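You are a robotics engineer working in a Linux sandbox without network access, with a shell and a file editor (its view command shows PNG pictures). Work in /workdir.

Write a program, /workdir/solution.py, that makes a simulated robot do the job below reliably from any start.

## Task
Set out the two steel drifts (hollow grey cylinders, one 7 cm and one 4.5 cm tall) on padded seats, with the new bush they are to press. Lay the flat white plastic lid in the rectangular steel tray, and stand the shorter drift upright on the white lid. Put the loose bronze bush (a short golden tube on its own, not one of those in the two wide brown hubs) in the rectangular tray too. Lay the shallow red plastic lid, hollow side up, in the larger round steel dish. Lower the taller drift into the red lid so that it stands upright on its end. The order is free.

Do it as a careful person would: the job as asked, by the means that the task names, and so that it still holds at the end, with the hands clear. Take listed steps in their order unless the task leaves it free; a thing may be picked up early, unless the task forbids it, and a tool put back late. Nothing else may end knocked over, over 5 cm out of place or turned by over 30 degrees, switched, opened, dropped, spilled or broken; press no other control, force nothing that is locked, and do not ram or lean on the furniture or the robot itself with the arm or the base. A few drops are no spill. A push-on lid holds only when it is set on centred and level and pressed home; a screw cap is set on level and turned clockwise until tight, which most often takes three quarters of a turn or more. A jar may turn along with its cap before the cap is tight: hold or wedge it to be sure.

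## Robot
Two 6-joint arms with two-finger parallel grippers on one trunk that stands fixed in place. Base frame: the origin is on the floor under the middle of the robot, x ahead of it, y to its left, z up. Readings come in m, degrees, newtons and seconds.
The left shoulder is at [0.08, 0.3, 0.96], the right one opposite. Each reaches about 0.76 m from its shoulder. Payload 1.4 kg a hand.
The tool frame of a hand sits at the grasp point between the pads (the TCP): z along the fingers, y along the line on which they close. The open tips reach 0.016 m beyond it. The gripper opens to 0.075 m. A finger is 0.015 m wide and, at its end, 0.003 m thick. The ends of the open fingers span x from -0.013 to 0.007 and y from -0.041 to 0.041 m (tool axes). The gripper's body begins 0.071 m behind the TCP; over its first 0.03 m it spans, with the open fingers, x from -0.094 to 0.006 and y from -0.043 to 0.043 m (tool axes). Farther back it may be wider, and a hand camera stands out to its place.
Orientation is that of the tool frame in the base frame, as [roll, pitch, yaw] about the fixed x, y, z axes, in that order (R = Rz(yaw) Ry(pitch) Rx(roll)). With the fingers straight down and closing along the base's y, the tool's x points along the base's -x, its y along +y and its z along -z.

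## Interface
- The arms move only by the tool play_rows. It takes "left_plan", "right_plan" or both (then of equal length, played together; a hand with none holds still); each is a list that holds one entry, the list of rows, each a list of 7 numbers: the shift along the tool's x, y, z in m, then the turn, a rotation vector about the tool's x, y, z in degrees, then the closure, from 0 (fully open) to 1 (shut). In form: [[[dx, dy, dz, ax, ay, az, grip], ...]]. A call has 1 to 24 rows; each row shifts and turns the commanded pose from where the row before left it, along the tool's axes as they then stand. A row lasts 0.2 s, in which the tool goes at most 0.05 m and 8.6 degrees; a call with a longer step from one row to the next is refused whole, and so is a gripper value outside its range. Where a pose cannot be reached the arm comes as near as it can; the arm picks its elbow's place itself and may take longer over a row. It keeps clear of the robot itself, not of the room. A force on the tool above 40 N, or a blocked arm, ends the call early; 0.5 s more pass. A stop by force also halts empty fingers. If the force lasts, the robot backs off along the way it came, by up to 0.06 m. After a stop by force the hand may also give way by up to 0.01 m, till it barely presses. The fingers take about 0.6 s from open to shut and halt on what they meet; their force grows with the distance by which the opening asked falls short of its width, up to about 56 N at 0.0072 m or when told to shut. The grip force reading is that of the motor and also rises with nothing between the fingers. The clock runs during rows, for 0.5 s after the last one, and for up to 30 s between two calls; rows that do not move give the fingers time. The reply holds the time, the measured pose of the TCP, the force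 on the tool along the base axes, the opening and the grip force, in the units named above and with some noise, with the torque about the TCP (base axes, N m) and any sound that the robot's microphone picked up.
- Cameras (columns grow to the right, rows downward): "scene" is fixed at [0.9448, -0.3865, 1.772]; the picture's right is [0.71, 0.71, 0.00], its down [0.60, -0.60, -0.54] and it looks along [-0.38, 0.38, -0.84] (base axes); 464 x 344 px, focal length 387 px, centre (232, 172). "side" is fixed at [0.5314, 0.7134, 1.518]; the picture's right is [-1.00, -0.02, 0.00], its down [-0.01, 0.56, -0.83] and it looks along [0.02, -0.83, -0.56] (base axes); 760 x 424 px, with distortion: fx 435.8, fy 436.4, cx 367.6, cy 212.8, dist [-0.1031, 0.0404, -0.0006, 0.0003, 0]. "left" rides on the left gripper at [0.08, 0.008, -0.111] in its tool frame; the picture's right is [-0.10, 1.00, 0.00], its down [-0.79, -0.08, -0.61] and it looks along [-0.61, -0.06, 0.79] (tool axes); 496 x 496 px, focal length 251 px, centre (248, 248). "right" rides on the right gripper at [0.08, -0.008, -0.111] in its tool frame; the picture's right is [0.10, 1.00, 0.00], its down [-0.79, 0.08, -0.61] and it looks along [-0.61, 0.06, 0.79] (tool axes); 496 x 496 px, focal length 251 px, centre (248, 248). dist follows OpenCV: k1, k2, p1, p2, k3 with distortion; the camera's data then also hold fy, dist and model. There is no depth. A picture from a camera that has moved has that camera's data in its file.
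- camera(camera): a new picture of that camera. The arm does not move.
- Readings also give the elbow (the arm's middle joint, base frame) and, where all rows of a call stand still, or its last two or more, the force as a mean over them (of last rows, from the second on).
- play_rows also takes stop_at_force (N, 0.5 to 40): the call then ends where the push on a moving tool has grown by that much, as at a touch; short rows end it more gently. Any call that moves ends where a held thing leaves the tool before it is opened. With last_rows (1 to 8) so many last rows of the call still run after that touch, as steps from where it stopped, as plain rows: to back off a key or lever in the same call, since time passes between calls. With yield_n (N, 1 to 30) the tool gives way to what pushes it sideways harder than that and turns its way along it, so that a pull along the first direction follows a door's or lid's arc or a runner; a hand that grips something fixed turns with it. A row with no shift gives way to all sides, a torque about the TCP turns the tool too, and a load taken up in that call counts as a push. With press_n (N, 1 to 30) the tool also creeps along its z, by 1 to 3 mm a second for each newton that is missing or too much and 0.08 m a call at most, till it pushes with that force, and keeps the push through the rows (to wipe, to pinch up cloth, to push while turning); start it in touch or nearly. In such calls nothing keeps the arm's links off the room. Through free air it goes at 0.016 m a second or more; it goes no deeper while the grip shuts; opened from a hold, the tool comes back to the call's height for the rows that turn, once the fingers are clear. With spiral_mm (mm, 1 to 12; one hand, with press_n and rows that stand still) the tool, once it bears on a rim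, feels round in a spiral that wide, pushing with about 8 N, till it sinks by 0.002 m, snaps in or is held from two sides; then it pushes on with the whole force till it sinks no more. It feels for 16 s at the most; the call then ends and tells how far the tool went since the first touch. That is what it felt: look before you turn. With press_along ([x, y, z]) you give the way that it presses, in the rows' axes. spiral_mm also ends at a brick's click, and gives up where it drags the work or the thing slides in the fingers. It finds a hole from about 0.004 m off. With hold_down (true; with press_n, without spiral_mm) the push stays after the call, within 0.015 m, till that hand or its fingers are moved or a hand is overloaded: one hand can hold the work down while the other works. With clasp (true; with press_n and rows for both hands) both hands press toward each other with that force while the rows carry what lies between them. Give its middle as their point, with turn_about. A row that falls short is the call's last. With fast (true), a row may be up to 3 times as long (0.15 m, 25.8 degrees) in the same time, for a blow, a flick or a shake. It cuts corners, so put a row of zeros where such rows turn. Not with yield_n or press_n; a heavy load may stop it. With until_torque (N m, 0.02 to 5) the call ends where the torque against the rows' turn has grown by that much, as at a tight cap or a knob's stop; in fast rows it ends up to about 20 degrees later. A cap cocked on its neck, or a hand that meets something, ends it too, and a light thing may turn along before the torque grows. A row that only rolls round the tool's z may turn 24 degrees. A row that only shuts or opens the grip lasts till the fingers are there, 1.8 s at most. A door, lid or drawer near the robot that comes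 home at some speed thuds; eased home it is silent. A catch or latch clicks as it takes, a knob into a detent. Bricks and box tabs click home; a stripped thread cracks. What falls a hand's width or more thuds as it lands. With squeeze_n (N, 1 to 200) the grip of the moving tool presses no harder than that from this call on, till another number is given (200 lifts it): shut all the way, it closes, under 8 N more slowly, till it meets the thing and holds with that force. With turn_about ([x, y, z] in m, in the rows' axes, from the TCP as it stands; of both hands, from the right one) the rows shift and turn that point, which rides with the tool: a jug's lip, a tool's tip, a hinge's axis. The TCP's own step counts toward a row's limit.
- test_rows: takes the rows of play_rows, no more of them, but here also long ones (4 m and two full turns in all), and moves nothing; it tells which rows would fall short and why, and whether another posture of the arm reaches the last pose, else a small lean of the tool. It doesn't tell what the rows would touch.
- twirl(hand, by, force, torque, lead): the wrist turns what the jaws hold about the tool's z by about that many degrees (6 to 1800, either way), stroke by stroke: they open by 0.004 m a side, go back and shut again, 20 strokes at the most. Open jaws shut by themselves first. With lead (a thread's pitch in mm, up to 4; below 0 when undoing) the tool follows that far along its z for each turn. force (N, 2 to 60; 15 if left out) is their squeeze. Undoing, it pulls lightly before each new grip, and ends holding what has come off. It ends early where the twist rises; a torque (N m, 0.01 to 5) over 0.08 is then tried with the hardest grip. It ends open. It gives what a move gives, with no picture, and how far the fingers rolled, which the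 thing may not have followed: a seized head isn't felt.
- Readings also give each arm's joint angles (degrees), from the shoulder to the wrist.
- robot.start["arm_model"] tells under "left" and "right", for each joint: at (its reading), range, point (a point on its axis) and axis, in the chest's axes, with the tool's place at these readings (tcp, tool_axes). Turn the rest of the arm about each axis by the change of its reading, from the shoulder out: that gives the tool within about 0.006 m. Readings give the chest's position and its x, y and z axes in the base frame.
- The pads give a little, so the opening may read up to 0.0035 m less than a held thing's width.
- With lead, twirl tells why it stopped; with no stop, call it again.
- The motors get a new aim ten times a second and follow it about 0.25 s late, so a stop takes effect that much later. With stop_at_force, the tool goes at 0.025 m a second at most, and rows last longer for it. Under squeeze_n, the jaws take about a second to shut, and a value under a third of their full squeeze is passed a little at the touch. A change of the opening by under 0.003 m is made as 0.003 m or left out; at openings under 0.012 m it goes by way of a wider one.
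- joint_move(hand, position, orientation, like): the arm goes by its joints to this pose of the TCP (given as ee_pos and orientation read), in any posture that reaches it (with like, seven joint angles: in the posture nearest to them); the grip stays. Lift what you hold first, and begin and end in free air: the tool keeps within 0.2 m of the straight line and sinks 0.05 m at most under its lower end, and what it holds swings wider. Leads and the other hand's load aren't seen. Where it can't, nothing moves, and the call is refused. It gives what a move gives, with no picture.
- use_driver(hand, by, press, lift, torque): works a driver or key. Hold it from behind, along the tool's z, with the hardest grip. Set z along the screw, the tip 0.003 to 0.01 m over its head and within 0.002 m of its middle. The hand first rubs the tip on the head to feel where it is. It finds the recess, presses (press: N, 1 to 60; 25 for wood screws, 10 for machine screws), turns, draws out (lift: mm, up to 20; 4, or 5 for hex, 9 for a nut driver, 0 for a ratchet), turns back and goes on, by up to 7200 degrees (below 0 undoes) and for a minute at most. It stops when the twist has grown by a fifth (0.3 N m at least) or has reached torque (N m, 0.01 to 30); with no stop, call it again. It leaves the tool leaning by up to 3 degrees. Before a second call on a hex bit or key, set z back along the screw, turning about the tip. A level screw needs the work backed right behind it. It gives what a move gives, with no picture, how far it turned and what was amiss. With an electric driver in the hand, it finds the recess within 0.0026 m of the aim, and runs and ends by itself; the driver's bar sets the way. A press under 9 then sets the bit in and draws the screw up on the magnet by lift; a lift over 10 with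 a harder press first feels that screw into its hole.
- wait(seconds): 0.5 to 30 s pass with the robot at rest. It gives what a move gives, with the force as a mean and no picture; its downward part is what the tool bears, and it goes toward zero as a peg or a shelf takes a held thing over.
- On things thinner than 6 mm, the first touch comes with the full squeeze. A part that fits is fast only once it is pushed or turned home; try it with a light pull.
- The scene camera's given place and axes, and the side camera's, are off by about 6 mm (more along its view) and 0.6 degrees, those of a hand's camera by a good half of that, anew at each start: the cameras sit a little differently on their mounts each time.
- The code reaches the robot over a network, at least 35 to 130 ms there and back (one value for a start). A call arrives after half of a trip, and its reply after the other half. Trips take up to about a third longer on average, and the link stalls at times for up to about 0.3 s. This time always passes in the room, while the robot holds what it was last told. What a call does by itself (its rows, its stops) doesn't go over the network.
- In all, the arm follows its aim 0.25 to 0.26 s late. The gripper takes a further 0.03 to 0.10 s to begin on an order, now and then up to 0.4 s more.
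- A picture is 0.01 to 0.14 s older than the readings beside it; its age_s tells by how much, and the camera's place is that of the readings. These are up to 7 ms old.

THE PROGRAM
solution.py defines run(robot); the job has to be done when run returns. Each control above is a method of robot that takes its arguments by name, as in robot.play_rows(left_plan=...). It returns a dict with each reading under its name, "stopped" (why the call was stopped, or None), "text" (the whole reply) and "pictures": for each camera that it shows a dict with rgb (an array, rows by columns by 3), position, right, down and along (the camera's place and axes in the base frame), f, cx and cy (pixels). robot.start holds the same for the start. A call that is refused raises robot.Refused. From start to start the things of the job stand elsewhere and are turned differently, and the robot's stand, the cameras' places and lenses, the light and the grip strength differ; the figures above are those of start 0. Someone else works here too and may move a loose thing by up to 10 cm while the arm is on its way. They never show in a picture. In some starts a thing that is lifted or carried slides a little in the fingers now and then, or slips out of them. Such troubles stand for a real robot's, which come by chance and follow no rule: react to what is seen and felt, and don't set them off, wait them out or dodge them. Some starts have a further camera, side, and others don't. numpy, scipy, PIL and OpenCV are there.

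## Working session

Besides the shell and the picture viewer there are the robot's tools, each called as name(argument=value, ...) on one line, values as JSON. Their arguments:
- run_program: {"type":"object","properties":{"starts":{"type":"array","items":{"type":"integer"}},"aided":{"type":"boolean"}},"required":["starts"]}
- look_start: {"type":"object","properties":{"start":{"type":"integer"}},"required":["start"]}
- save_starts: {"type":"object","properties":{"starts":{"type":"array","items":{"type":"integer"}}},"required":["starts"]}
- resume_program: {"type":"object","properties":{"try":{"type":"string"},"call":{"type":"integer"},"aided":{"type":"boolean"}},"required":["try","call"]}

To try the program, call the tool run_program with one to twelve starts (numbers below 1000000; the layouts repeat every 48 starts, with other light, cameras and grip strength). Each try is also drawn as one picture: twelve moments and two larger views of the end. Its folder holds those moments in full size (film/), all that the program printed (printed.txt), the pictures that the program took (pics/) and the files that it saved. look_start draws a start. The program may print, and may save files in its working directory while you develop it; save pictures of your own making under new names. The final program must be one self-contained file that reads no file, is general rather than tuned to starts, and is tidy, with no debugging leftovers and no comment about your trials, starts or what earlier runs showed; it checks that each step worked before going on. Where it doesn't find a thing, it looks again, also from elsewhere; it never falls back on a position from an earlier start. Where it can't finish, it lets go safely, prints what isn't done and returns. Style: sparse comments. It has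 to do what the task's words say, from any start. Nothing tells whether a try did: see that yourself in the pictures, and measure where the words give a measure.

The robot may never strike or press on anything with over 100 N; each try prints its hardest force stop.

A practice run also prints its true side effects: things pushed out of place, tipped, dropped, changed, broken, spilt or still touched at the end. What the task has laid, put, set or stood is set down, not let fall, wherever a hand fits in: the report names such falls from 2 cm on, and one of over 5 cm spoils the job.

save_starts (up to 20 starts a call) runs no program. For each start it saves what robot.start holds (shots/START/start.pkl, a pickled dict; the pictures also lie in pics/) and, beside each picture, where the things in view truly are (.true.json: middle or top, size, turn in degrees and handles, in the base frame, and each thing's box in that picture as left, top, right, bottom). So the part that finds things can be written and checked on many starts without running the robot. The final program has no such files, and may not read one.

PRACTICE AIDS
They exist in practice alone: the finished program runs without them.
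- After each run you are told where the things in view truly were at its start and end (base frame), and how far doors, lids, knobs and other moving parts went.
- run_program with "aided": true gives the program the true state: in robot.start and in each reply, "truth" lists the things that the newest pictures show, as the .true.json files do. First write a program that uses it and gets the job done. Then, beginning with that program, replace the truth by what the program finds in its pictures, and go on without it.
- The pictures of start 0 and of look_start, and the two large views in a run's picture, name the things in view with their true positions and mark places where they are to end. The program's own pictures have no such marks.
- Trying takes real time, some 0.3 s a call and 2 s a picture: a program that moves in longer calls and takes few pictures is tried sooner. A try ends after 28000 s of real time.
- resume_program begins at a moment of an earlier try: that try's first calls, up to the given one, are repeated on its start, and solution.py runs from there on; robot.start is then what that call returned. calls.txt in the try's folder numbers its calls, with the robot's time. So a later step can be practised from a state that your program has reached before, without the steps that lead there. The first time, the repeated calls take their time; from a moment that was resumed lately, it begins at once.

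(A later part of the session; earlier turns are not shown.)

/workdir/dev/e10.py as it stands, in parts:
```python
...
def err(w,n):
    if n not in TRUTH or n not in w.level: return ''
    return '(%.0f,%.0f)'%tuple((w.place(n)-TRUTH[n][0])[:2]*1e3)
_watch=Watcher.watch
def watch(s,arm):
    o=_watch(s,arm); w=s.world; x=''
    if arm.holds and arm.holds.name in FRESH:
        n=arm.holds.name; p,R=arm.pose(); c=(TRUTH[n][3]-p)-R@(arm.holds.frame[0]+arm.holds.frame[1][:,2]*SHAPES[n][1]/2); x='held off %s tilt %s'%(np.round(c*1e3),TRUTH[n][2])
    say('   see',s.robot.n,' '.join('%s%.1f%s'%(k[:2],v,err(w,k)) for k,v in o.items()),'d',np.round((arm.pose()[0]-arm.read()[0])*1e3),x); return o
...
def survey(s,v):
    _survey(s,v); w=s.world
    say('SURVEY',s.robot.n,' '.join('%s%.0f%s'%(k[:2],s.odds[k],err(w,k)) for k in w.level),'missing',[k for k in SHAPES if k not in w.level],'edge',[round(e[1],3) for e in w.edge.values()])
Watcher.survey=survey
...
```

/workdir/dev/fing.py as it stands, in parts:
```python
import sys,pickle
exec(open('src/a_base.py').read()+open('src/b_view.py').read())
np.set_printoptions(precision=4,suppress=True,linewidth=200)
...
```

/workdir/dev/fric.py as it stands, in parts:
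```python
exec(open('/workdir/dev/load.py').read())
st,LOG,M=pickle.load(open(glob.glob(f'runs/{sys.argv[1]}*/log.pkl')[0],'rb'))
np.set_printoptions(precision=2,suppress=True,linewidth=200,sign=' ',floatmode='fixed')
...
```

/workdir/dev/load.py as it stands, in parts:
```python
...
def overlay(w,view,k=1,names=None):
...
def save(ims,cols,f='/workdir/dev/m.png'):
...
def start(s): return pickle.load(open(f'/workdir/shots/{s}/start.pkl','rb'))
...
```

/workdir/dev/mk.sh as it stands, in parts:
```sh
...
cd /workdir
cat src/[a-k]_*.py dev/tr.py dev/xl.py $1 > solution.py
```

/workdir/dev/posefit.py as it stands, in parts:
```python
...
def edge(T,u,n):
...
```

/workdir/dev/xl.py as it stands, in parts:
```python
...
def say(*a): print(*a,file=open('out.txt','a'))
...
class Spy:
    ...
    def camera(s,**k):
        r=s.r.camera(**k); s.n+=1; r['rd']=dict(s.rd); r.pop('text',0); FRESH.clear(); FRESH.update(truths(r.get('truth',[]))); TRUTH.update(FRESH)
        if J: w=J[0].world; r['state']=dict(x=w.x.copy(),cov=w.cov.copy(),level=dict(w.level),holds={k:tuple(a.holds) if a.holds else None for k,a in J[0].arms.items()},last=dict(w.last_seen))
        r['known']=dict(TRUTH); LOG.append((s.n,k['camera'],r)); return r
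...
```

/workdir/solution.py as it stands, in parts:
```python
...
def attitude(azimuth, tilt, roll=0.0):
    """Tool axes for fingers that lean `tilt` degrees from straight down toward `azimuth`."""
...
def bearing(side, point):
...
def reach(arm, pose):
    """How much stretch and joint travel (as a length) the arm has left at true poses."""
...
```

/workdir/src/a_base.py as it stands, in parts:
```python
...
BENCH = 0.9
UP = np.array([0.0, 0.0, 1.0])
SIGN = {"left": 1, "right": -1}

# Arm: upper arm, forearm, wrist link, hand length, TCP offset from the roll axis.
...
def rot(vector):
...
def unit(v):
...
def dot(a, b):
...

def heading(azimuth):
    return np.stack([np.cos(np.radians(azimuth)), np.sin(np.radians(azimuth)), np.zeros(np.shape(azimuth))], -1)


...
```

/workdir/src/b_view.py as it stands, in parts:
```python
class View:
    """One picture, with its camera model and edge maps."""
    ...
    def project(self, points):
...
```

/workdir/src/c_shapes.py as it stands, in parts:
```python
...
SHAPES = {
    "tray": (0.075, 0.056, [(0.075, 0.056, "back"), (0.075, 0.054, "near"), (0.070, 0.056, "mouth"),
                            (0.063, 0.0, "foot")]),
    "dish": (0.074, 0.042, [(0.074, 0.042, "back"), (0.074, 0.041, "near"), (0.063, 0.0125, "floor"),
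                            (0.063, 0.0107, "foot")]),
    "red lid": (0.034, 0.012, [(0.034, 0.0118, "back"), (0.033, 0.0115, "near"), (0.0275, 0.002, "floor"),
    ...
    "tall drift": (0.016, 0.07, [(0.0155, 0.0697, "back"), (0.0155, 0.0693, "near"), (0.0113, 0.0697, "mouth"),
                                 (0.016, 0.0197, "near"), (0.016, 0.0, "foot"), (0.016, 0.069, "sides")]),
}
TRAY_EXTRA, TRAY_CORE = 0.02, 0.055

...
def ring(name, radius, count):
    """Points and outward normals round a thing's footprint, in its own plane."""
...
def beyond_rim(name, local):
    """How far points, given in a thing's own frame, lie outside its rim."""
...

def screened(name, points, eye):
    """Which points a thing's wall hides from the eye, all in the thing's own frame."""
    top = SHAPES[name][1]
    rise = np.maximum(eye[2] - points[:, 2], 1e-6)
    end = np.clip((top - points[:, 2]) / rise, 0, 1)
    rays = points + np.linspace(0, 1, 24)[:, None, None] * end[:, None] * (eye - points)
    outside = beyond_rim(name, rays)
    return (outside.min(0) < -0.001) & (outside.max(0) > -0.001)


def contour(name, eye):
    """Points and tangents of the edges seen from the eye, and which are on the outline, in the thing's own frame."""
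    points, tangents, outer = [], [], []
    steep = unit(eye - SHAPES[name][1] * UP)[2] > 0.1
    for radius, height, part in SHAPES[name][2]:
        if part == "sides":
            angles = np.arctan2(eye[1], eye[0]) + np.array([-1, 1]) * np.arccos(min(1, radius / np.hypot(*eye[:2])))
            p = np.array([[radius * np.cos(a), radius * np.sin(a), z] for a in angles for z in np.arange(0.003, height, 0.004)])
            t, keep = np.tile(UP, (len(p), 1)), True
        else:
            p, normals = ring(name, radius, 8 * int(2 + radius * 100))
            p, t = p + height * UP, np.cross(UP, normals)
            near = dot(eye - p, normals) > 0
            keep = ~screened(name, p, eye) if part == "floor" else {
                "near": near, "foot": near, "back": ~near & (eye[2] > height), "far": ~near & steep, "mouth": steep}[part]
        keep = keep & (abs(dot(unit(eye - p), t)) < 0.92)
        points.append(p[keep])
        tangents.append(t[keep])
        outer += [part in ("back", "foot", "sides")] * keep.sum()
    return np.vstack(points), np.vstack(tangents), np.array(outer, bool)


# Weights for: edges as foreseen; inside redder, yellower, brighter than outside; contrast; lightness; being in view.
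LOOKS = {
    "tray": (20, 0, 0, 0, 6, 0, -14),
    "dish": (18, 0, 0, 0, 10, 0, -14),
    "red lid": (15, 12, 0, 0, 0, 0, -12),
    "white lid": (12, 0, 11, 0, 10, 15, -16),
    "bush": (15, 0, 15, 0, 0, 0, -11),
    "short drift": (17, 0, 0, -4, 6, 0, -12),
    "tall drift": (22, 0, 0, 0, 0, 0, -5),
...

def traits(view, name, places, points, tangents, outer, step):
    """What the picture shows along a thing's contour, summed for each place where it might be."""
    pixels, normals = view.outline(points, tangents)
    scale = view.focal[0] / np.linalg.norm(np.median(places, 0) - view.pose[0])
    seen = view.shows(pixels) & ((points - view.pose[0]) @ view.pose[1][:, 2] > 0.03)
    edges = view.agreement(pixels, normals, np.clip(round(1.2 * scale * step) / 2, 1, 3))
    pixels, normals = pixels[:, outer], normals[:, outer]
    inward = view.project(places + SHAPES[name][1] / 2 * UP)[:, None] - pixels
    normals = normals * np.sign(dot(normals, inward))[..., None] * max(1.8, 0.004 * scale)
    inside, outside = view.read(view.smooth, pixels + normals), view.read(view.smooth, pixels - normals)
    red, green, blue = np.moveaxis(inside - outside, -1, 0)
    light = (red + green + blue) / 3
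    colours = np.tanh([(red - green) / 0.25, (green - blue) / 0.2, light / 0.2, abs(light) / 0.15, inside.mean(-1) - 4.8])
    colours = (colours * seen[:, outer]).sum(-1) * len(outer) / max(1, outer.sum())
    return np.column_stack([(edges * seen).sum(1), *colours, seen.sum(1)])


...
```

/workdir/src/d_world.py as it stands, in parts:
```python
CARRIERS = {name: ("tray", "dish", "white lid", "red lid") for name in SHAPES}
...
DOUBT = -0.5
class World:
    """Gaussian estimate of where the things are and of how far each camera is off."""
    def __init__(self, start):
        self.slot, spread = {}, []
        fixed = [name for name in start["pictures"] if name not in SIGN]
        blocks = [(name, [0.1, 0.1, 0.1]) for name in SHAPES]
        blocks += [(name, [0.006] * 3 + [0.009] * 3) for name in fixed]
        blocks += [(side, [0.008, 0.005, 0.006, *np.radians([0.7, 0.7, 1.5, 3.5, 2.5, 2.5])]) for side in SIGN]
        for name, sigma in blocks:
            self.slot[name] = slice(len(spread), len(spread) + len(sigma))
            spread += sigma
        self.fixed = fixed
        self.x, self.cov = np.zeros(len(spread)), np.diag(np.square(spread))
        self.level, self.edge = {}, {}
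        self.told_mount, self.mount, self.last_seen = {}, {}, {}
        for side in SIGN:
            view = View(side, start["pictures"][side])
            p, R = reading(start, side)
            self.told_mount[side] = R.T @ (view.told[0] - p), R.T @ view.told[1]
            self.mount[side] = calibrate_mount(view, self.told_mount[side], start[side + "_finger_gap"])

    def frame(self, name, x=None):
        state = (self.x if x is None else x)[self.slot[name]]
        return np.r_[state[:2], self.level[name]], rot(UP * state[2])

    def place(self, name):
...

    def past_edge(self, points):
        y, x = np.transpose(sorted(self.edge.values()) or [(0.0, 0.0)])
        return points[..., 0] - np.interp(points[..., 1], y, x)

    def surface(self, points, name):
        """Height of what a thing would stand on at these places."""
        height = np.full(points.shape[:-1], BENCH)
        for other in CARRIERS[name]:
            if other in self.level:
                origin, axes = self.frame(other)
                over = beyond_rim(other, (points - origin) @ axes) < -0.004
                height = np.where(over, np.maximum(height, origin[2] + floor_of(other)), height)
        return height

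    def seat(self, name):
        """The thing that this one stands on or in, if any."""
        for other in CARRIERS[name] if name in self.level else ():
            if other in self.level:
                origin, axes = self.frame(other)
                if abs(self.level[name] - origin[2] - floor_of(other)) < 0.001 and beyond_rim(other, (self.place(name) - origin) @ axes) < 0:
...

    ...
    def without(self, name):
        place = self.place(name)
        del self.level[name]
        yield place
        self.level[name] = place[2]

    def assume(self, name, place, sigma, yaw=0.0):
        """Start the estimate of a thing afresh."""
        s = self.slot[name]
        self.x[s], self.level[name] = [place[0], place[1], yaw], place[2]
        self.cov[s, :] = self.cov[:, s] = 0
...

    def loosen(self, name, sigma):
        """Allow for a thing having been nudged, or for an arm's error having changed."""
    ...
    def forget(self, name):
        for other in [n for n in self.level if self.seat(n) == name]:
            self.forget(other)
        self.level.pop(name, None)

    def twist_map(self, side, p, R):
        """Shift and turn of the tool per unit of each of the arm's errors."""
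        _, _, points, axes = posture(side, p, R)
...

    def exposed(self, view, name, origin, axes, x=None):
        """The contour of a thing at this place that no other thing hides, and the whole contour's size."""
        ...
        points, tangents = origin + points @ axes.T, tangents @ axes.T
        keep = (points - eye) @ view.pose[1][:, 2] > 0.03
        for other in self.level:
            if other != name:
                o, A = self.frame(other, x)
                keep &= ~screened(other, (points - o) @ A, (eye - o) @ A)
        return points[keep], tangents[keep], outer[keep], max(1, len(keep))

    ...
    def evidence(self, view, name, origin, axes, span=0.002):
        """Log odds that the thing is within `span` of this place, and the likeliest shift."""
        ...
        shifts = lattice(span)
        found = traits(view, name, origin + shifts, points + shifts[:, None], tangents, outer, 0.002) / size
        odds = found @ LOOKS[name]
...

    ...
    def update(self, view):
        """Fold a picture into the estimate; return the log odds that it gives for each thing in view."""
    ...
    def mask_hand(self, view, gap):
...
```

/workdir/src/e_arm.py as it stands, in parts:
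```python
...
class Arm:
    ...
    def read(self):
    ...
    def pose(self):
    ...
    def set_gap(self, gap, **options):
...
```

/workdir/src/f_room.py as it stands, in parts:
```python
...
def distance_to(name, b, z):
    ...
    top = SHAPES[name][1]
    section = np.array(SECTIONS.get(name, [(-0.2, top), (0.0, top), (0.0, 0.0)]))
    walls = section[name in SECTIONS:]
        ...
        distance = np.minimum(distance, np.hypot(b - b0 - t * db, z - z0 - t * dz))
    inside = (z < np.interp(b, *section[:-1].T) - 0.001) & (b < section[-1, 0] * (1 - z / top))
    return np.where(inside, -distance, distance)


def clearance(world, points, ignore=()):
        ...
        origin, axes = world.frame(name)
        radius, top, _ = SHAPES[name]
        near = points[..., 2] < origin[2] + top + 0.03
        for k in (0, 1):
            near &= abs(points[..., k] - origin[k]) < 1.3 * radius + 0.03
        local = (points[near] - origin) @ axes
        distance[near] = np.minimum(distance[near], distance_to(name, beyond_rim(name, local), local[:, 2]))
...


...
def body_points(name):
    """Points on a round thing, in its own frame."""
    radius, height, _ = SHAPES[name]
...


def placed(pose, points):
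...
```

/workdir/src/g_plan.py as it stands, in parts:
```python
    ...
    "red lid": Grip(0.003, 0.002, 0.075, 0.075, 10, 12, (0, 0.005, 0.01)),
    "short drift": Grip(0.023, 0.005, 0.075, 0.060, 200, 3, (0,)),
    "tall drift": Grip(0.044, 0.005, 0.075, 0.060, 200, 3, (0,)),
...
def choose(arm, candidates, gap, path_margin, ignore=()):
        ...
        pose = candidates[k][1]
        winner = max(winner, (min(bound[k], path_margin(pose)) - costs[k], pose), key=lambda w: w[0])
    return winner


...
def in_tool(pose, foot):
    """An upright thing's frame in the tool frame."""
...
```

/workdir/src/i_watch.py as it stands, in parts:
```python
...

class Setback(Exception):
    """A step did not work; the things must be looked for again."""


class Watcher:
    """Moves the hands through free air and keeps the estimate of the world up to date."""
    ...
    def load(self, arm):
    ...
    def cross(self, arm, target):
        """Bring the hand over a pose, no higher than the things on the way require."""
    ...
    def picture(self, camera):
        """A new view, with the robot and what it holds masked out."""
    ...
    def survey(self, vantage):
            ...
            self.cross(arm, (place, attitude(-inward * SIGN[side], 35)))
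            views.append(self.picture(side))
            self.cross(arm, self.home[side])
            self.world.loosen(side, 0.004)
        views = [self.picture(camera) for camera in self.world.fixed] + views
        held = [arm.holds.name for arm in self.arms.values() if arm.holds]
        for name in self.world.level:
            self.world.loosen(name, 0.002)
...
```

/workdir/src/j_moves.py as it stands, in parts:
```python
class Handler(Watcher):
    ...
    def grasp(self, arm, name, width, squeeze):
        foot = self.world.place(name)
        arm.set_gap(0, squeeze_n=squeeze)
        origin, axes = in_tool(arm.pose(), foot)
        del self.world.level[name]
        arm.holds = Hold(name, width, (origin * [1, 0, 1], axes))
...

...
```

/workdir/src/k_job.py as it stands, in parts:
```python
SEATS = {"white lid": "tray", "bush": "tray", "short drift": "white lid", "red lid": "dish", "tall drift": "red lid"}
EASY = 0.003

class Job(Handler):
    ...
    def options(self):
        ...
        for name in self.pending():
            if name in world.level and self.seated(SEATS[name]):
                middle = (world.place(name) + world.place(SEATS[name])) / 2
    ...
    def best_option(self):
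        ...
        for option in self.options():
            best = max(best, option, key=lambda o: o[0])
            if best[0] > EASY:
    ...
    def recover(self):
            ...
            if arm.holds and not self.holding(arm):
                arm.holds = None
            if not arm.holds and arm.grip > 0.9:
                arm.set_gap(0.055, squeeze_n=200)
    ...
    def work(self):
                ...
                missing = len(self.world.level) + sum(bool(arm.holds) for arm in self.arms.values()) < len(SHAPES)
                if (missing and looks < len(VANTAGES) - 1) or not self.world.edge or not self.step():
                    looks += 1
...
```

```bash
cd /workdir; cp -r src /tmp/src_v1; cp -r src dev/src_v1
python3 - <<'E'
import re
def sub(f,a,b,c=1):
    s=open(f).read(); assert s.count(a)>=1,(f,a); open(f,'w').write(s.replace(a,b) if c==0 else s.replace(a,b,c))
f='src/c_shapes.py'
sub(f,'''(0.016, 0.0197, "near"), (0.016, 0.0, "foot")''','''(0.016, 0.0197, "groove"), (0.016, 0.0, "foot")''')
sub(f,'''TRAY_EXTRA, TRAY_CORE''','''UNDERSIDES = {"red lid": [(0.030, 0.012, "back"), (0.030, 0.012, "near"), (0.034, 0.0, "foot")]}
TRAY_EXTRA, TRAY_CORE''')
s=open(f).read()
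a=s.index('def screened'); b=s.index('# Weights for:')
s=s[:a]+'''def screened(name, points, eye):
    """Which points a thing's wall hides from the eye, all in the thing's own frame."""
    radius, top, _ = SHAPES[name]
    ways = unit(eye - points)
    nearest, span = dot(-points, ways), 1.4 * radius + top
    faces = np.sort(([[0], [top]] - points[:, 2]) / (ways[:, 2] + 1e-9), 0)
    first, last = np.maximum(faces[0], np.maximum(nearest - span, 0)), np.minimum(faces[1], nearest + span)
    outside = beyond_rim(name, points + np.linspace(first, last, 24)[..., None] * ways)
    return (first < last) & (outside.min(0) < -0.001) & (outside.max(0) > -0.001)


def contour(name, eye):
    """Points and tangents of the edges seen from the eye, and which are on the outline, in the thing's own frame."""
    _, top, rings = SHAPES[name]
    shift, mirror = np.zeros(3), np.ones(3)
    if eye[2] < top / 2:
        shift[2], mirror[2] = top, -1
        rings = [(r, top - h if part == "groove" else h, part) for r, h, part in UNDERSIDES.get(name, rings)]
    eye = shift + mirror * eye
    points, tangents, outer = [], [], []
    steep = unit(eye - top * UP)[2] > 0.1
    for radius, height, part in rings:
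        if part == "sides":
            angles = np.arctan2(eye[1], eye[0]) + np.array([-1, 1]) * np.arccos(min(1, radius / np.hypot(*eye[:2])))
            p = np.array([[radius * np.cos(a), radius * np.sin(a), z] for a in angles for z in np.arange(0.003, height, 0.004)])
            t, keep = np.tile(UP, (len(p), 1)), True
        else:
            p, normals = ring(name, radius, 8 * int(2 + radius * 100))
            p, t = p + height * UP, np.cross(UP, normals)
            near = dot(eye - p, normals) > 0
            keep = ~screened(name, p, eye) if part == "floor" else {
                "back": ~near & (eye[2] > height), "far": ~near & steep, "mouth": steep}.get(part, near)
        keep = keep & (abs(dot(unit(eye - p), t)) < 0.92)
        points.append(p[keep])
        tangents.append(t[keep])
        outer += [part in ("back", "foot", "sides")] * keep.sum()
    return shift + mirror * np.vstack(points), np.vstack(tangents), np.array(outer, bool)


def middle(name, frame):
    return frame[0] + frame[1][..., 2] * SHAPES[name][1] / 2


'''+s[b:]
s=s.replace('def traits(view, name, places, points','def traits(view, middles, points').replace('np.median(places, 0) - view','np.median(middles, 0) - view').replace('view.project(places + SHAPES[name][1] / 2 * UP)[:, None]','view.project(middles)[:, None]')
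open(f,'w').write(s)

f='src/d_world.py'
sub(f,'self.level, self.edge = {}, {}','self.level, self.stance, self.edge = {}, {}, {}')
sub(f,'rot(UP * state[2])\n','rot(UP * state[2]) @ self.stance[name]\n')
sub(f,'''    def past_edge(self''','''    def upright(self, name):
        return name in self.level and self.stance[name][2, 2] > 0.99

    def past_edge(self''')
sub(f,'''            if other in self.level:
                origin, axes = self.frame(other)
                over =''','''            if self.upright(other):
                origin, axes = self.frame(other)
                over =''')
sub(f,'''CARRIERS[name] if name in self.level else ():
            if other in self.level:''','''CARRIERS[name] if self.upright(name) else ():
            if self.upright(other):''')
sub(f,'''        place = self.place(name)
        del self.level[name]
        yield place
        self.level[name] = place[2]

    def assume(self, name, place, sigma, yaw=0.0):''','''        frame = self.frame(name)
        del self.level[name]
        yield frame
        self.level[name] = frame[0][2]

    def assume(self, name, place, axes, sigma):''')
sub(f,'self.x[s], self.level[name] = [place[0], place[1], yaw], place[2]','self.x[s], self.level[name], self.stance[name] = [place[0], place[1], 0], place[2], axes')
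sub(f,'traits(view, name, origin + shifts, points','traits(view, middle(name, (origin, axes)) + shifts, points')

f='src/f_room.py'
sub(f,'''[(-0.2, top), (0.0, top), (0.0, 0.0)]))''','''[(-0.2, top), (0.0, top), (0.0, 0.0), (-0.2, 0.0)]))''')
sub(f,'''    inside = (z < np.interp(b, *section[:-1].T) - 0.001) & (b < section[-1, 0] * (1 - z / top))''','''    roof = section[:np.argmin(section[:, 1])]
    inside = (z > -0.002) & (z < np.interp(b, *roof.T) - 0.001) & (b < section[len(roof), 0] * (1 - z / top))''')
sub(f,'''        radius, top, _ = SHAPES[name]
        near = points[..., 2] < origin[2] + top + 0.03
        for k in (0, 1):
            near &= abs(points[..., k] - origin[k]) < 1.3 * radius + 0.03
''','''        corners = placed((origin, axes), body_points(name))
        near = np.ones(distance.shape, bool)
        for k in range(3):
            near &= (points[..., k] > corners[:, k].min() - 0.03) & (points[..., k] < corners[:, k].max() + 0.03)
''')
sub(f,'"""Points on a round thing, in its own frame."""','"""Points round a thing\'s foot and top, in its own frame."""')
E
grep -n "assume\|without\|in_tool" src/*.py
```

```text
src/d_world.py:63:    def without(self, name):
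src/d_world.py:69:    def assume(self, name, place, axes, sigma):
src/g_plan.py:54:def in_tool(pose, foot):
src/g_plan.py:119:            with arm.world.without(name) as foot:
src/g_plan.py:120:                score = min(score, plan_set(arm, name, in_tool(pose, foot), spots, tilts)[0])
src/g_plan.py:215:    with arm.world.without("white lid"):
src/h_find.py:54:            world.assume(name, finds[name][0], 0.008, finds[name][1])
src/h_find.py:71:                world.assume(name, place, 0.008, yaw)
src/j_moves.py:20:        origin, axes = in_tool(arm.pose(), foot)
src/j_moves.py:28:        self.world.assume(name, np.r_[foot[:2], self.world.surface(foot, name)], 0.005)
src/j_moves.py:107:        self.world.assume("white lid", np.r_[lid[:2], BENCH], 0.005)
```

```bash
cd /workdir; python3 - <<'E'
def sub(f,a,b,c=1):
    s=open(f).read(); assert s.count(a)>=1,(f,a); open(f,'w').write(s.replace(a,b) if c==0 else s.replace(a,b,c))
f='src/d_world.py'
sub(f,'self.level, self.stance, self.edge = {}, {}, {}','self.level, self.stance, self.lost_at, self.edge = {}, {}, {}, {}')
sub(f,'''            self.forget(other)
        self.level.pop(name, None)
''','''            self.forget(other)
        if name in self.level:
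            self.lost_at.setdefault(name, self.place(name))
            del self.level[name]
''')
sub('src/a_base.py','UP = np.array([0.0, 0.0, 1.0])\n','UP = np.array([0.0, 0.0, 1.0])\nLEVEL = np.eye(3)\n')
f='src/g_plan.py'
sub(f,'''def in_tool(pose, foot):
    """An upright thing's frame in the tool frame."""
    return (foot - pose[0]) @ pose[1], pose[1].T
''','''def in_tool(pose, frame):
    return (frame[0] - pose[0]) @ pose[1], pose[1].T @ frame[1]
''')
sub(f,'without(name) as foot','without(name) as frame'); sub(f,'in_tool(pose, foot), spots','in_tool(pose, frame), spots')
f='src/j_moves.py'
sub(f,'''        foot = self.world.place(name)
        arm.set_gap(0, squeeze_n=squeeze)
        origin, axes = in_tool(arm.pose(), foot)
''','''        arm.set_gap(0, squeeze_n=squeeze)
        origin, axes = in_tool(arm.pose(), self.world.frame(name))
''')
sub(f,'self.world.surface(foot, name)], 0.005)','self.world.surface(foot, name)], LEVEL, 0.005)')
sub(f,'np.r_[lid[:2], BENCH], 0.005)','np.r_[lid[:2], BENCH], LEVEL, 0.005)')
f='src/k_job.py'
sub(f,'''                arm.holds = None
''','''                self.world.lost_at[arm.holds.name], arm.holds = arm.pose()[0], None
''')
sub(f,'if name in world.level and self.seated','if world.upright(name) and self.seated')
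open('src/h_find.py','w').write('''LIDS = ("white lid", "red lid")

# Tilts of its axis at which a thing may come to rest after a fall.
RESTS = {"white lid": (20, 40, 60), "red lid": (180, 20, 42, 64, 116, 138, 160), "bush": (90,),
         "short drift": (90,), "tall drift": (90, 65)}


def tipped(azimuth, tilt):
    return rot(UP * np.radians(azimuth)) @ rot([0, np.radians(tilt), 0])


def stances(name, fallen):
    """The (azimuth, tilt) pairs in which a thing is looked for."""
    if name == "tray":
        return [(azimuth, 0) for azimuth in range(-80, 91, 10)]
    turns = {90: range(0, 180, 15), 180: [0]}
    return [(0, 0)] + [(a, tilt) for tilt in RESTS.get(name, ()) if fallen for a in turns.get(tilt, range(0, 360, 20))]


def resting(world, name, spots, axes):
    """The origins of a thing whose middle is over these spots and whose lowest part rests on something."""
    points = body_points(name) @ axes.T
    low = points[points[:, 2] < points[:, 2].min() + 0.001]
    origins = spots - axes[:, 2] * SHAPES[name][1] / 2
    origins[..., 2] = world.surface(origins + low.mean(0), name) - low[:, 2].min()
    return origins


def vacant(world, name, origins, axes):
    """Where a thing would not run through another, and has something to lean on if it needs that."""
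    radius, height, _ = SHAPES[name]
    heights, middles = (body_points(name) @ axes[2]), middle(name, (origins, axes))
    girth, leans = radius if abs(axes[2, 2]) > 0.99 else min(radius, height / 2), 0.1 < abs(axes[2, 2]) < 0.99
    free, propped = world.past_edge(middles) > -0.005, not leans
    for other in world.level:
        frame = world.frame(other)
        if world.upright(other):
            apart = beyond_rim(other, (middles - frame[0]) @ frame[1])
            apart = abs(apart) if other in CARRIERS[name] else apart
            low, high = (origins[:, 2] + h - frame[0][2] for h in (heights.min(), heights.max()))
            level = (low < SHAPES[other][1] - 0.001) & (high > 0.001)
            free &= ~level | leans | (apart > girth - 0.005)
            propped |= level & (apart < max(radius, height / 2) + 0.005)
    return free & propped


def odds_map(view, name, origins, axes, step):
    """Log odds for a thing at each of many places, leaving aside what may hide it."""
    odds, middles = np.zeros(len(origins)), middle(name, (origins, axes))
    ahead = (middles - view.pose[0]) @ view.pose[1][:, 2] > 0.05
    todo = np.flatnonzero(ahead & (abs(view.project(middles) - view.size / 2) < 0.55 * view.size).all(1))
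    eyes = (view.pose[0] - origins) @ axes
    todo = todo[np.argsort(unit(eyes[todo])[:, 2])]
    for part in np.array_split(todo, 1 + len(todo) // 600) if len(todo) else ():
        facing = rot(np.arctan2(eyes[part, 1], eyes[part, 0])[:, None] * UP * (name != "tray"))
        points, tangents, outer = contour(name, np.median(np.einsum("ki,kij->kj", eyes[part], facing), 0))
        few, turned = np.linspace(0, len(points) - 1, 36).astype(int), axes @ facing
        points, tangents = placed((origins[part], turned), points[few]), tangents[few] @ turned.swapaxes(1, 2)
        odds[part] = traits(view, name, middles[part], points, tangents, outer[few], step) @ LOOKS[name] / len(few)
    return odds


def weigh(world, views, name, spot, stance, span):
    """Log odds for a thing near a spot, and the likeliest such spot."""
    axes = tipped(*stance)
    origin = resting(world, name, spot, axes)
    odds, shifts = zip(*(world.evidence(view, name, origin, axes, span) for view in views))
    return sum(odds), spot + np.average(shifts, 0, np.maximum(odds, 0.01))


def search(world, views, name):
    """The likeliest (log odds, origin, axes) of a thing anywhere on the bench."""
    step = 0.005 if CARRIERS[name] else 0.008
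    grid = np.mgrid[0.34:0.85:step, -0.56:0.56:step, 0:1][..., 0]
    spots, fallen = grid.reshape(3, -1).T, name in world.lost_at
    away = np.linalg.norm((spots - world.lost_at.get(name, spots))[:, :2], axis=1)
    doubt, peaks = np.clip(60 * (away - 0.11), 0, 8), {}
    for stance in stances(name, fallen):
        axes = tipped(*stance)
        origins = resting(world, name, spots, axes)
        free = vacant(world, name, origins, axes) & (away < {0: 9, 90: 0.35}.get(stance[1], 0.16))
        odds = np.zeros((len(views), len(spots)))
        odds[:, free] = [odds_map(view, name, origins[free], axes, step) for view in views]
        total = maximum_filter(odds.reshape(-1, *grid.shape[1:]), (1, 3, 3)).sum(0)
        total = np.where(free, cv2.blur(total, (3, 3)).ravel() - doubt, -99).reshape(total.shape)
        tops = np.flatnonzero((total == maximum_filter(total, 7)).ravel() & free)
        peaks.setdefault(stance[1], []).extend((total.flat[k], k, stance) for k in tops)
    finds = [(-99.0, spots[0], (0, 0))]
    for tilt, found in peaks.items():
        for _, k, stance in sorted(found, reverse=True)[:8 if tilt in (0, 90) else 3]:
            odds, spot = weigh(world, views, name, spots[k], stance, 0.008)
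            for turn, lean in [(8, 0), (0, 8), (4, 0), (0, 4)] if tilt % 180 and odds > 0 else ():
                for sign in (1, -1):
                    other = stance[0] + sign * turn, stance[1] + sign * lean * (tilt != 90)
                    odds, spot, stance = max((odds, spot, stance), (*weigh(world, views, name, spot, other, 0.004), other), key=first)
            if fallen:
                odds, spot = weigh(world, views, name, spot, stance, 0.004)
            finds.append((odds - doubt[k] - (tilt > 0) - 2 * (tilt % 90 > 0), spot, stance))
    world.finds = sorted(finds, key=first, reverse=True)
    odds, spot, stance = max(finds, key=first)
    return odds, resting(world, name, spot, tipped(*stance)), tipped(*stance)


def take_stock(world, views, names):
    """Bring the named things up to date from a set of pictures; return the log odds of each."""
    x, cov, last_seen, finds = world.x, world.cov.copy(), dict(world.last_seen), {}
    for needed in (1.0, 4.0, 1.0, None):
        world.x, world.cov, world.last_seen = x.copy(), cov.copy(), dict(last_seen)
        for name in set(finds) & set(world.level):
            world.assume(name, *finds[name], 0.008)
        odds = Counter()
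        for view in views:
            odds.update(world.update(view))
        for name in list(world.level):
            if odds[name] < DOUBT:
                world.forget(name)
        missing = [name for name in names if name not in world.level]
        if not missing or needed is None:
            world.lost_at = {name: place for name, place in world.lost_at.items() if name in missing}
            return odds
        usable = [view for view in views if view.aligned]
        if len(usable) == len(world.fixed):
            missing = [name for name in missing if not CARRIERS[name]] or missing
        for name in missing:
            found, *frame = search(world, usable, name)
            if found > needed:
                finds[name] = frame
                world.assume(name, *frame, 0.008)


''')
sub('src/a_base.py','def heading(','def first(items):\n    return items[0]\n\n\ndef heading(')
sub('src/c_shapes.py','first, last = np.maximum(faces[0]','enter, leave = np.maximum(faces[0]')
sub('src/c_shapes.py','np.linspace(first, last, 24)','np.linspace(enter, leave, 24)')
sub('src/c_shapes.py','(first < last)','(enter < leave)')
sub('src/g_plan.py','key=lambda w: w[0]','key=first',0)
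sub('src/k_job.py','key=lambda o: o[0]','key=first',0)
sub('dev/xl.py',"level=dict(w.level),","level=dict(w.level),stance=dict(w.stance),lost_at=dict(w.lost_at),edge=dict(w.edge),poses={k:(a.pose(),a.gap) for k,a in J[0].arms.items()},")
E
cat > dev/replay.py <<'E'
# replay(d, n): world state and the 3-4 views of the survey that ended at call n
exec(open('/workdir/dev/load.py').read())
np.set_printoptions(precision=3,suppress=True,linewidth=200)
def replay(d,n,side=True,data=None):
    st,LOG,M=data or pickle.load(open(d+'/log.pkl','rb')); w=World(st)
    k=[i for i,l in enumerate(LOG) if l[0]==n][0]; grp=LOG[k-1-len(w.fixed):k+1]; S=grp[-1][2]['state']
    w.x,w.cov,w.level,w.last_seen=S['x'].copy(),S['cov'].copy(),dict(S['level']),dict(S['last'])
    w.stance=dict(S.get('stance') or {n:LEVEL for n in SHAPES}); w.lost_at=dict(S.get('lost_at',{})); w.edge=dict(S.get('edge',{}))
    views=[]; T=dict(grp[-1][2]['known'])
    for _,cam,r in grp[2:]+grp[:2]:
        if cam=='side' and not side: continue
        v=View(cam,r['pictures'][cam])
        if cam in SIGN: w.mask_hand(v,r['rd'][cam+'_finger_gap'])
        views.append(v)
    if not side: w.fixed=['scene']
    if not w.edge: w.edge={'left':(0,T['tray'][0][0]-.195)}
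    for nm in w.level: w.loosen(nm,.002)
    return w,views,T
E
cat > /tmp/t5.py <<'E'
exec(open('/workdir/dev/replay.py').read())
_s=search
def search(w,views,name):
    t=time.time(); r=_s(w,views,name); print(' ',name,'%.0fs'%(time.time()-t),[(round(f[0],1),np.round(f[1][:2],3).tolist(),f[2]) for f in w.finds[:5]]); return r
ims=[]
for d,n,nm,at in (('runs/019_start7',121,'short drift',[.544,-.068,1]),('runs/020_start17',171,'red lid',[.666,.13,1])):
    w,views,T=replay(d,n,side=False); w.lost_at[nm]=np.array(at)
    odds=take_stock(w,views,list(SHAPES)); print({k:round(v) for k,v in odds.items()},T[nm][3],T[nm][2],middle(nm,w.frame(nm)) if nm in w.level else None)
    for v in views:
        u=v.project(T[nm][3]).astype(int); im=overlay(w,v,3); im=cv2.copyMakeBorder(im,200,200,200,200,0); ims.append(im[u[1]*3:u[1]*3+400,u[0]*3:u[0]*3+400])
save(ims,3)
E
rm -f dev/m.png; OMP_NUM_THREADS=1 python3 /tmp/t5.py
```

```text
Traceback (most recent call last):
  File "/tmp/t5.py", line 8, in <module>
    odds=take_stock(w,views,list(SHAPES)); print({k:round(v) for k,v in odds.items()},T[nm][3],T[nm][2],middle(nm,w.frame(nm)) if nm in w.level else None)
  File "/workdir/src/h_find.py", line 125, in take_stock
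    found, *frame = search(world, usable, name)
                    ~~~~~~^^^^^^^^^^^^^^^^^^^^^
  File "/tmp/t5.py", line 4, in search
    t=time.time(); r=_s(w,views,name); print(' ',name,'%.0fs'%(time.time()-t),[(round(f[0],1),np.round(f[1][:2],3).tolist(),f[2]) for f in w.finds[:5]]); return r
                     ~~^^^^^^^^^^^^^^
  File "/workdir/src/h_find.py", line 83, in search
    odds[:, free] = [odds_map(view, name, origins[free], axes, step) for view in views]
                     ~~~~~~~~^^^^^^^^^^^^^^^^^^^^^^^^^^^^^^^^^^^^^^^
  File "/workdir/src/h_find.py", line 59, in odds_map
    odds[part] = traits(view, name, middles[part], points, tangents, outer[few], step) @ LOOKS[name] / len(few)
                 ~~~~~~^^^^^^^^^^^^^^^^^^^^^^^^^^^^^^^^^^^^^^^^^^^^^^^^^^^^^^^^^^^^^^^
TypeError: traits() takes 6 positional arguments but 7 were given
```

View /workdir/dev/m.png

```text
The path /workdir/dev/m.png does not exist. Please provide a valid path.
```

```bash
cd /workdir; sed -i 's/traits(view, name, middles/traits(view, middles/' src/h_find.py; sed -i 's/traits(view, name, middle(/traits(view, middle(/' src/d_world.py; grep -n "traits(" src/*.py | cut -c1-150; rm -f dev/m.png; OMP_NUM_THREADS=1 python3 /tmp/t5.py
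```

```text
src/c_shapes.py:103:def traits(view, middles, points, tangents, outer, step):
src/d_world.py:147:        found = traits(view, middle(name, (origin, axes)) + shifts, points + shifts[:, None], tangents, outer, 0.002) / size
src/h_find.py:59:        odds[part] = traits(view, middles[part], points, tangents, outer[few], step) @ LOOKS[name] / len(few)
  white lid 6s [(np.float64(2.4), [0.611, -0.123], (0, 0)), (np.float64(1.8), [0.589, -0.138], (320, 20)), (np.float64(1.3), [0.552, -0.161], (180, 60)), (np.float64(0.3), [0.616, -0.11], (280, 20)), (np.float64(0.2), [0.584, -0.145], (340, 20))]
  short drift 4s [(np.float64(-8.4), [0.669, -0.031], (0, 0)), (np.float64(-8.4), [0.539, -0.052], (0, 0)), (np.float64(-9.7), [0.637, -0.056], (0, 0)), (np.float64(-10.2), [0.648, -0.072], (120, 90)), (np.float64(-10.5), [0.579, -0.07], (0, 0))]
  short drift 5s [(np.float64(-7.3), [0.599, -0.055], (60, 90)), (np.float64(-9.0), [0.602, -0.06], (0, 0)), (np.float64(-9.0), [0.602, -0.061], (0, 0)), (np.float64(-9.1), [0.603, -0.06], (0, 0)), (np.float64(-9.7), [0.602, -0.061], (0, 0))]
  short drift 4s [(np.float64(-7.3), [0.599, -0.055], (60, 90)), (np.float64(-9.0), [0.602, -0.06], (0, 0)), (np.float64(-9.0), [0.602, -0.061], (0, 0)), (np.float64(-9.1), [0.603, -0.06], (0, 0)), (np.float64(-9.7), [0.602, -0.061], (0, 0))]
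{'tray': 16, 'dish': 14, 'red lid': 29, 'tall drift': 24, 'bush': 24, 'white lid': 5} [ 0.552 -0.066  0.922] 90 None
  red lid 8s [(np.float64(12.1), [0.645, 0.16], (124, 60)), (np.float64(11.8), [0.649, 0.164], (304, 124)), (np.float64(11.3), [0.645, 0.16], (128, 60)), (np.float64(-0.8), [0.643, 0.17], (140, 42)), (np.float64(-1.5), [0.639, 0.174], (320, 138))]
{'tray': 13, 'dish': 3, 'tall drift': 13, 'white lid': 8, 'bush': 25, 'short drift': 22, 'red lid': 15} [0.644 0.164 0.929] 66 [0.645 0.159 0.932]
```

View /workdir/dev/m.png

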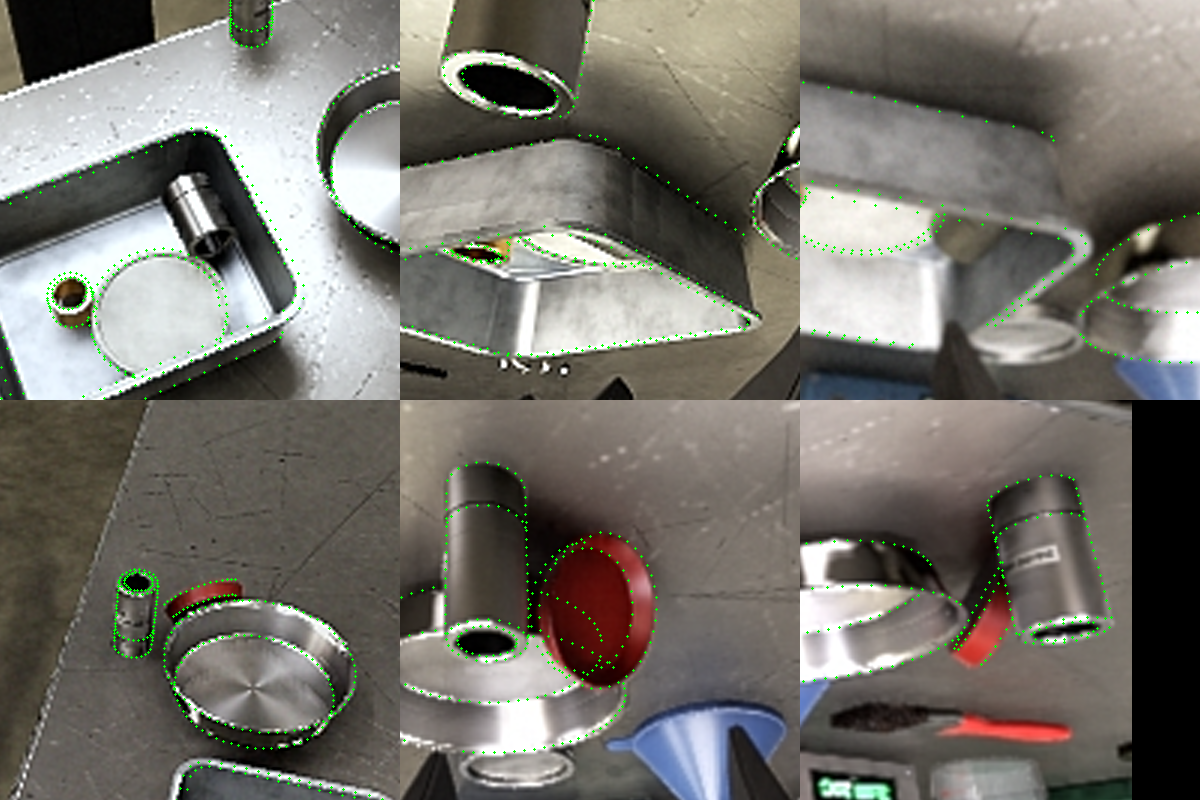

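```bash
cd /workdir; python3 - <<'E'
def sub(f,a,b,c=1):
    s=open(f).read(); assert s.count(a)>=1,(f,a); open(f,'w').write(s.replace(a,b) if c==0 else s.replace(a,b,c))
f='src/c_shapes.py'
sub(f,'''Which points a thing's wall hides''','''Which points a thing hides''')
sub(f,'''    return (enter < leave) & (outside.min(0) < -0.001) & (outside.max(0) > -0.001)''','''    return (enter < leave) & (outside.min(0) < -0.001) & ((outside.max(0) > -0.001) | (faces[0] > 0.002))''')
f='src/d_world.py'
sub(f,'''        keep = (points - eye) @ view.pose[1][:, 2] > 0.03
        for other in self.level:
            if other != name:
                o, A = self.frame(other, x)
                keep &= ~screened(other, (points - o) @ A, (eye - o) @ A)
        return points[keep]''','''        keep = self.in_sight(view, points, name, x)
        return points[keep]''')
sub(f,'''    def exposed(self''','''    def in_sight(self, view, points, name, x=None):
        """Which points of a thing lie before the camera with no other thing in the way."""
        eye = view.pose[0]
        keep = (points - eye) @ view.pose[1][:, 2] > 0.03
        for other in self.level:
            if other != name:
                origin, axes = self.frame(other, x)
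                keep &= ~screened(other, (points - origin) @ axes, (eye - origin) @ axes)
        return keep

    def exposed(self''')
f='src/h_find.py'
sub(f,'''    doubt, peaks = np.clip(60 * (away - 0.11), 0, 8), {}
''','''    doubt, peaks = np.clip(60 * (away - 0.11), 0, 8), {}
    lowest = resting(world, name, spots, LEVEL)
    sight = np.mean([[world.in_sight(view, lowest + share * SHAPES[name][1] * UP, name) for view in views] for share in (0.2, 0.7)], 0)
''')
sub(f,'maximum_filter(odds.reshape(-1','maximum_filter((odds * sight).reshape(-1')
f='src/i_watch.py'
sub(f,'''            views.append(self.picture(side))
''','''            views.append(self.picture(side))
            for place in self.world.lost_at.values():
                if SIGN[side] * place[1] > -0.2:
                    self.cross(arm, peering(arm, place - (0.11 - ahead / 2) * heading(bearing(side, place))))
                    views.append(self.picture(side))
''')
sub(f,'''class Setback''','''def peering(arm, place):
    """The steepest pose over a place that the arm reaches with ease."""
    poses = [(np.r_[place[:2], BENCH + 0.14], attitude(bearing(arm.side, place), tilt)) for tilt in range(25, 60, 5)]
    return next((pose for pose in poses if reach(arm, pose) > 0.015), poses[-1])


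class Setback''')
sub('dev/replay.py',"grp=LOG[k-1-len(w.fixed):k+1]","j=k-len(w.fixed); i=j\n    while i>0 and LOG[i-1][1] in SIGN and not LOG[i-1][2].get('solo'): i-=1\n    grp=LOG[max(i,j-1) if 'stance' not in LOG[k][2]['state'] else i:k+1]")
sub('dev/replay.py',"grp[2:]+grp[:2]","grp[-len(w.fixed):]+grp[:-len(w.fixed)]")
sub('dev/e10.py',"o=_watch(s,arm); w=s.world","o=_watch(s,arm); LOG[-1][2]['solo']=1; w=s.world")
sub('dev/e10.py',"return '(%.0f,%.0f)'%tuple((w.place(n)-TRUTH[n][0])[:2]*1e3)","""t=np.degrees(np.arccos(w.frame(n)[1][2,2].clip(-1,1))); T=TRUTH[n]
    return '(%.0f,%.0f)'%tuple((middle(n,w.frame(n))-T[3])[:2]*1e3)+('T%.0f/%s'%(t,T[2]) if t>5 or (T[2] or 0)>5 else '')""")
sub('dev/e10.py',"[k for k in SHAPES if k not in w.level],'edge',[round(e[1],3) for e in w.edge.values()])","[(k,TRUTH[k][3].tolist(),TRUTH[k][2]) for k in SHAPES if k not in w.level and k in TRUTH])")
E
cat > dev/e11.py <<'E'
# drop harness: DROPS = things that are let go once, at a random height/point of their carry
import zlib
_pr=Spy.play_rows; ST={}
def play_rows(s,**k):
    if 'rng' not in ST: ST['rng']=np.random.default_rng(zlib.crc32(s.start['pictures']['scene']['rgb'].tobytes())+SEED); ST['left']=list(DROPS)
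    for side,a in J[0].arms.items():
        key=side+'_plan'
        if key in k and a.holds and a.holds.name in ST['left'] and ST.get('crossing') and len(k[key][0])>8:
            rows=k[key][0]; c=int(ST['rng'].uniform(*SHARE)*len(rows)); ST['left'].remove(a.holds.name)
            rows=[r[:6]+[0.0 if i>=c else r[6]] for i,r in enumerate(rows[:c+3])]+[[0.0]*7]*2
            r=_pr(s,**{key:[rows]}); r['stopped']='harness drop'; say('DROP',s.n,a.holds.name,np.round(r[side+'_ee_pos'],3))
            r[side+'_finger_gap']=0.0
            return r
    return _pr(s,**k)
Spy.play_rows=play_rows
_cross=Watcher.cross
def cross(s,arm,t):
    ST['crossing']=True
    try: _cross(s,arm,t)
    finally: ST['crossing']=False
Watcher.cross=cross
E
cat > dev/mk.sh <<'E'
#!/bin/bash
cd /workdir
cat src/[a-k]_*.py dev/tr.py dev/xl.py "$@" > solution.py
E
echo "DROPS=['bush','short drift','red lid','tall drift']; SHARE=(0.35,0.9); SEED=0" > /tmp/p.py
sed -i 's/(missing and looks < len(VANTAGES) - 1)/(missing and looks < PATIENCE)/; s/^EASY = 0.003/EASY, PATIENCE = 0.003, 1/' src/k_job.py
dev/mk.sh dev/e10.py dev/e11.py /tmp/p.py; OMP_NUM_THREADS=1 python3 /tmp/t5.py | cut -c1-250
```

```text
  white lid 7s [(np.float64(5.6), [0.605, -0.118], (0, 0)), (np.float64(1.5), [0.552, -0.162], (180, 60)), (np.float64(1.4), [0.59, -0.137], (320, 20)), (np.float64(1.4), [0.591, -0.138], (340, 20)), (np.float64(-1.8), [0.742, -0.142], (0, 0))]
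  short drift 5s [(np.float64(-1.2), [0.573, -0.065], (90, 90)), (np.float64(-4.3), [0.533, -0.063], (105, 90)), (np.float64(-5.1), [0.551, -0.062], (90, 90)), (np.float64(-8.8), [0.605, -0.06], (0, 0)), (np.float64(-9.1), [0.603, -0.061], (0, 0))]
  short drift 5s [(np.float64(-2.1), [0.566, -0.063], (90, 90)), (np.float64(-3.6), [0.548, -0.059], (90, 90)), (np.float64(-8.2), [0.53, -0.208], (90, 90)), (np.float64(-8.8), [0.601, -0.059], (0, 0)), (np.float64(-9.1), [0.604, -0.059], (0, 0))]
  short drift 5s [(np.float64(-2.1), [0.566, -0.063], (90, 90)), (np.float64(-3.6), [0.548, -0.059], (90, 90)), (np.float64(-8.2), [0.53, -0.208], (90, 90)), (np.float64(-8.8), [0.601, -0.059], (0, 0)), (np.float64(-9.1), [0.604, -0.059], (0, 0))]
{'tray': 16, 'dish': 14, 'red lid': 29, 'tall drift': 24, 'bush': 24, 'white lid': 6} [ 0.552 -0.066  0.922] 90 None
  red lid 8s [(np.float64(12.7), [0.645, 0.16], (124, 60)), (np.float64(11.8), [0.648, 0.163], (304, 124)), (np.float64(-1.2), [0.643, 0.178], (128, 42)), (np.float64(-10.9), [0.645, 0.158], (40, 116)), (np.float64(-12.0), [0.652, 0.159], (220, 42))]
{'tray': 13, 'dish': 4, 'tall drift': 13, 'white lid': 8, 'bush': 25, 'short drift': 22, 'red lid': 15} [0.644 0.164 0.929] 66 [0.644 0.159 0.932]
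```

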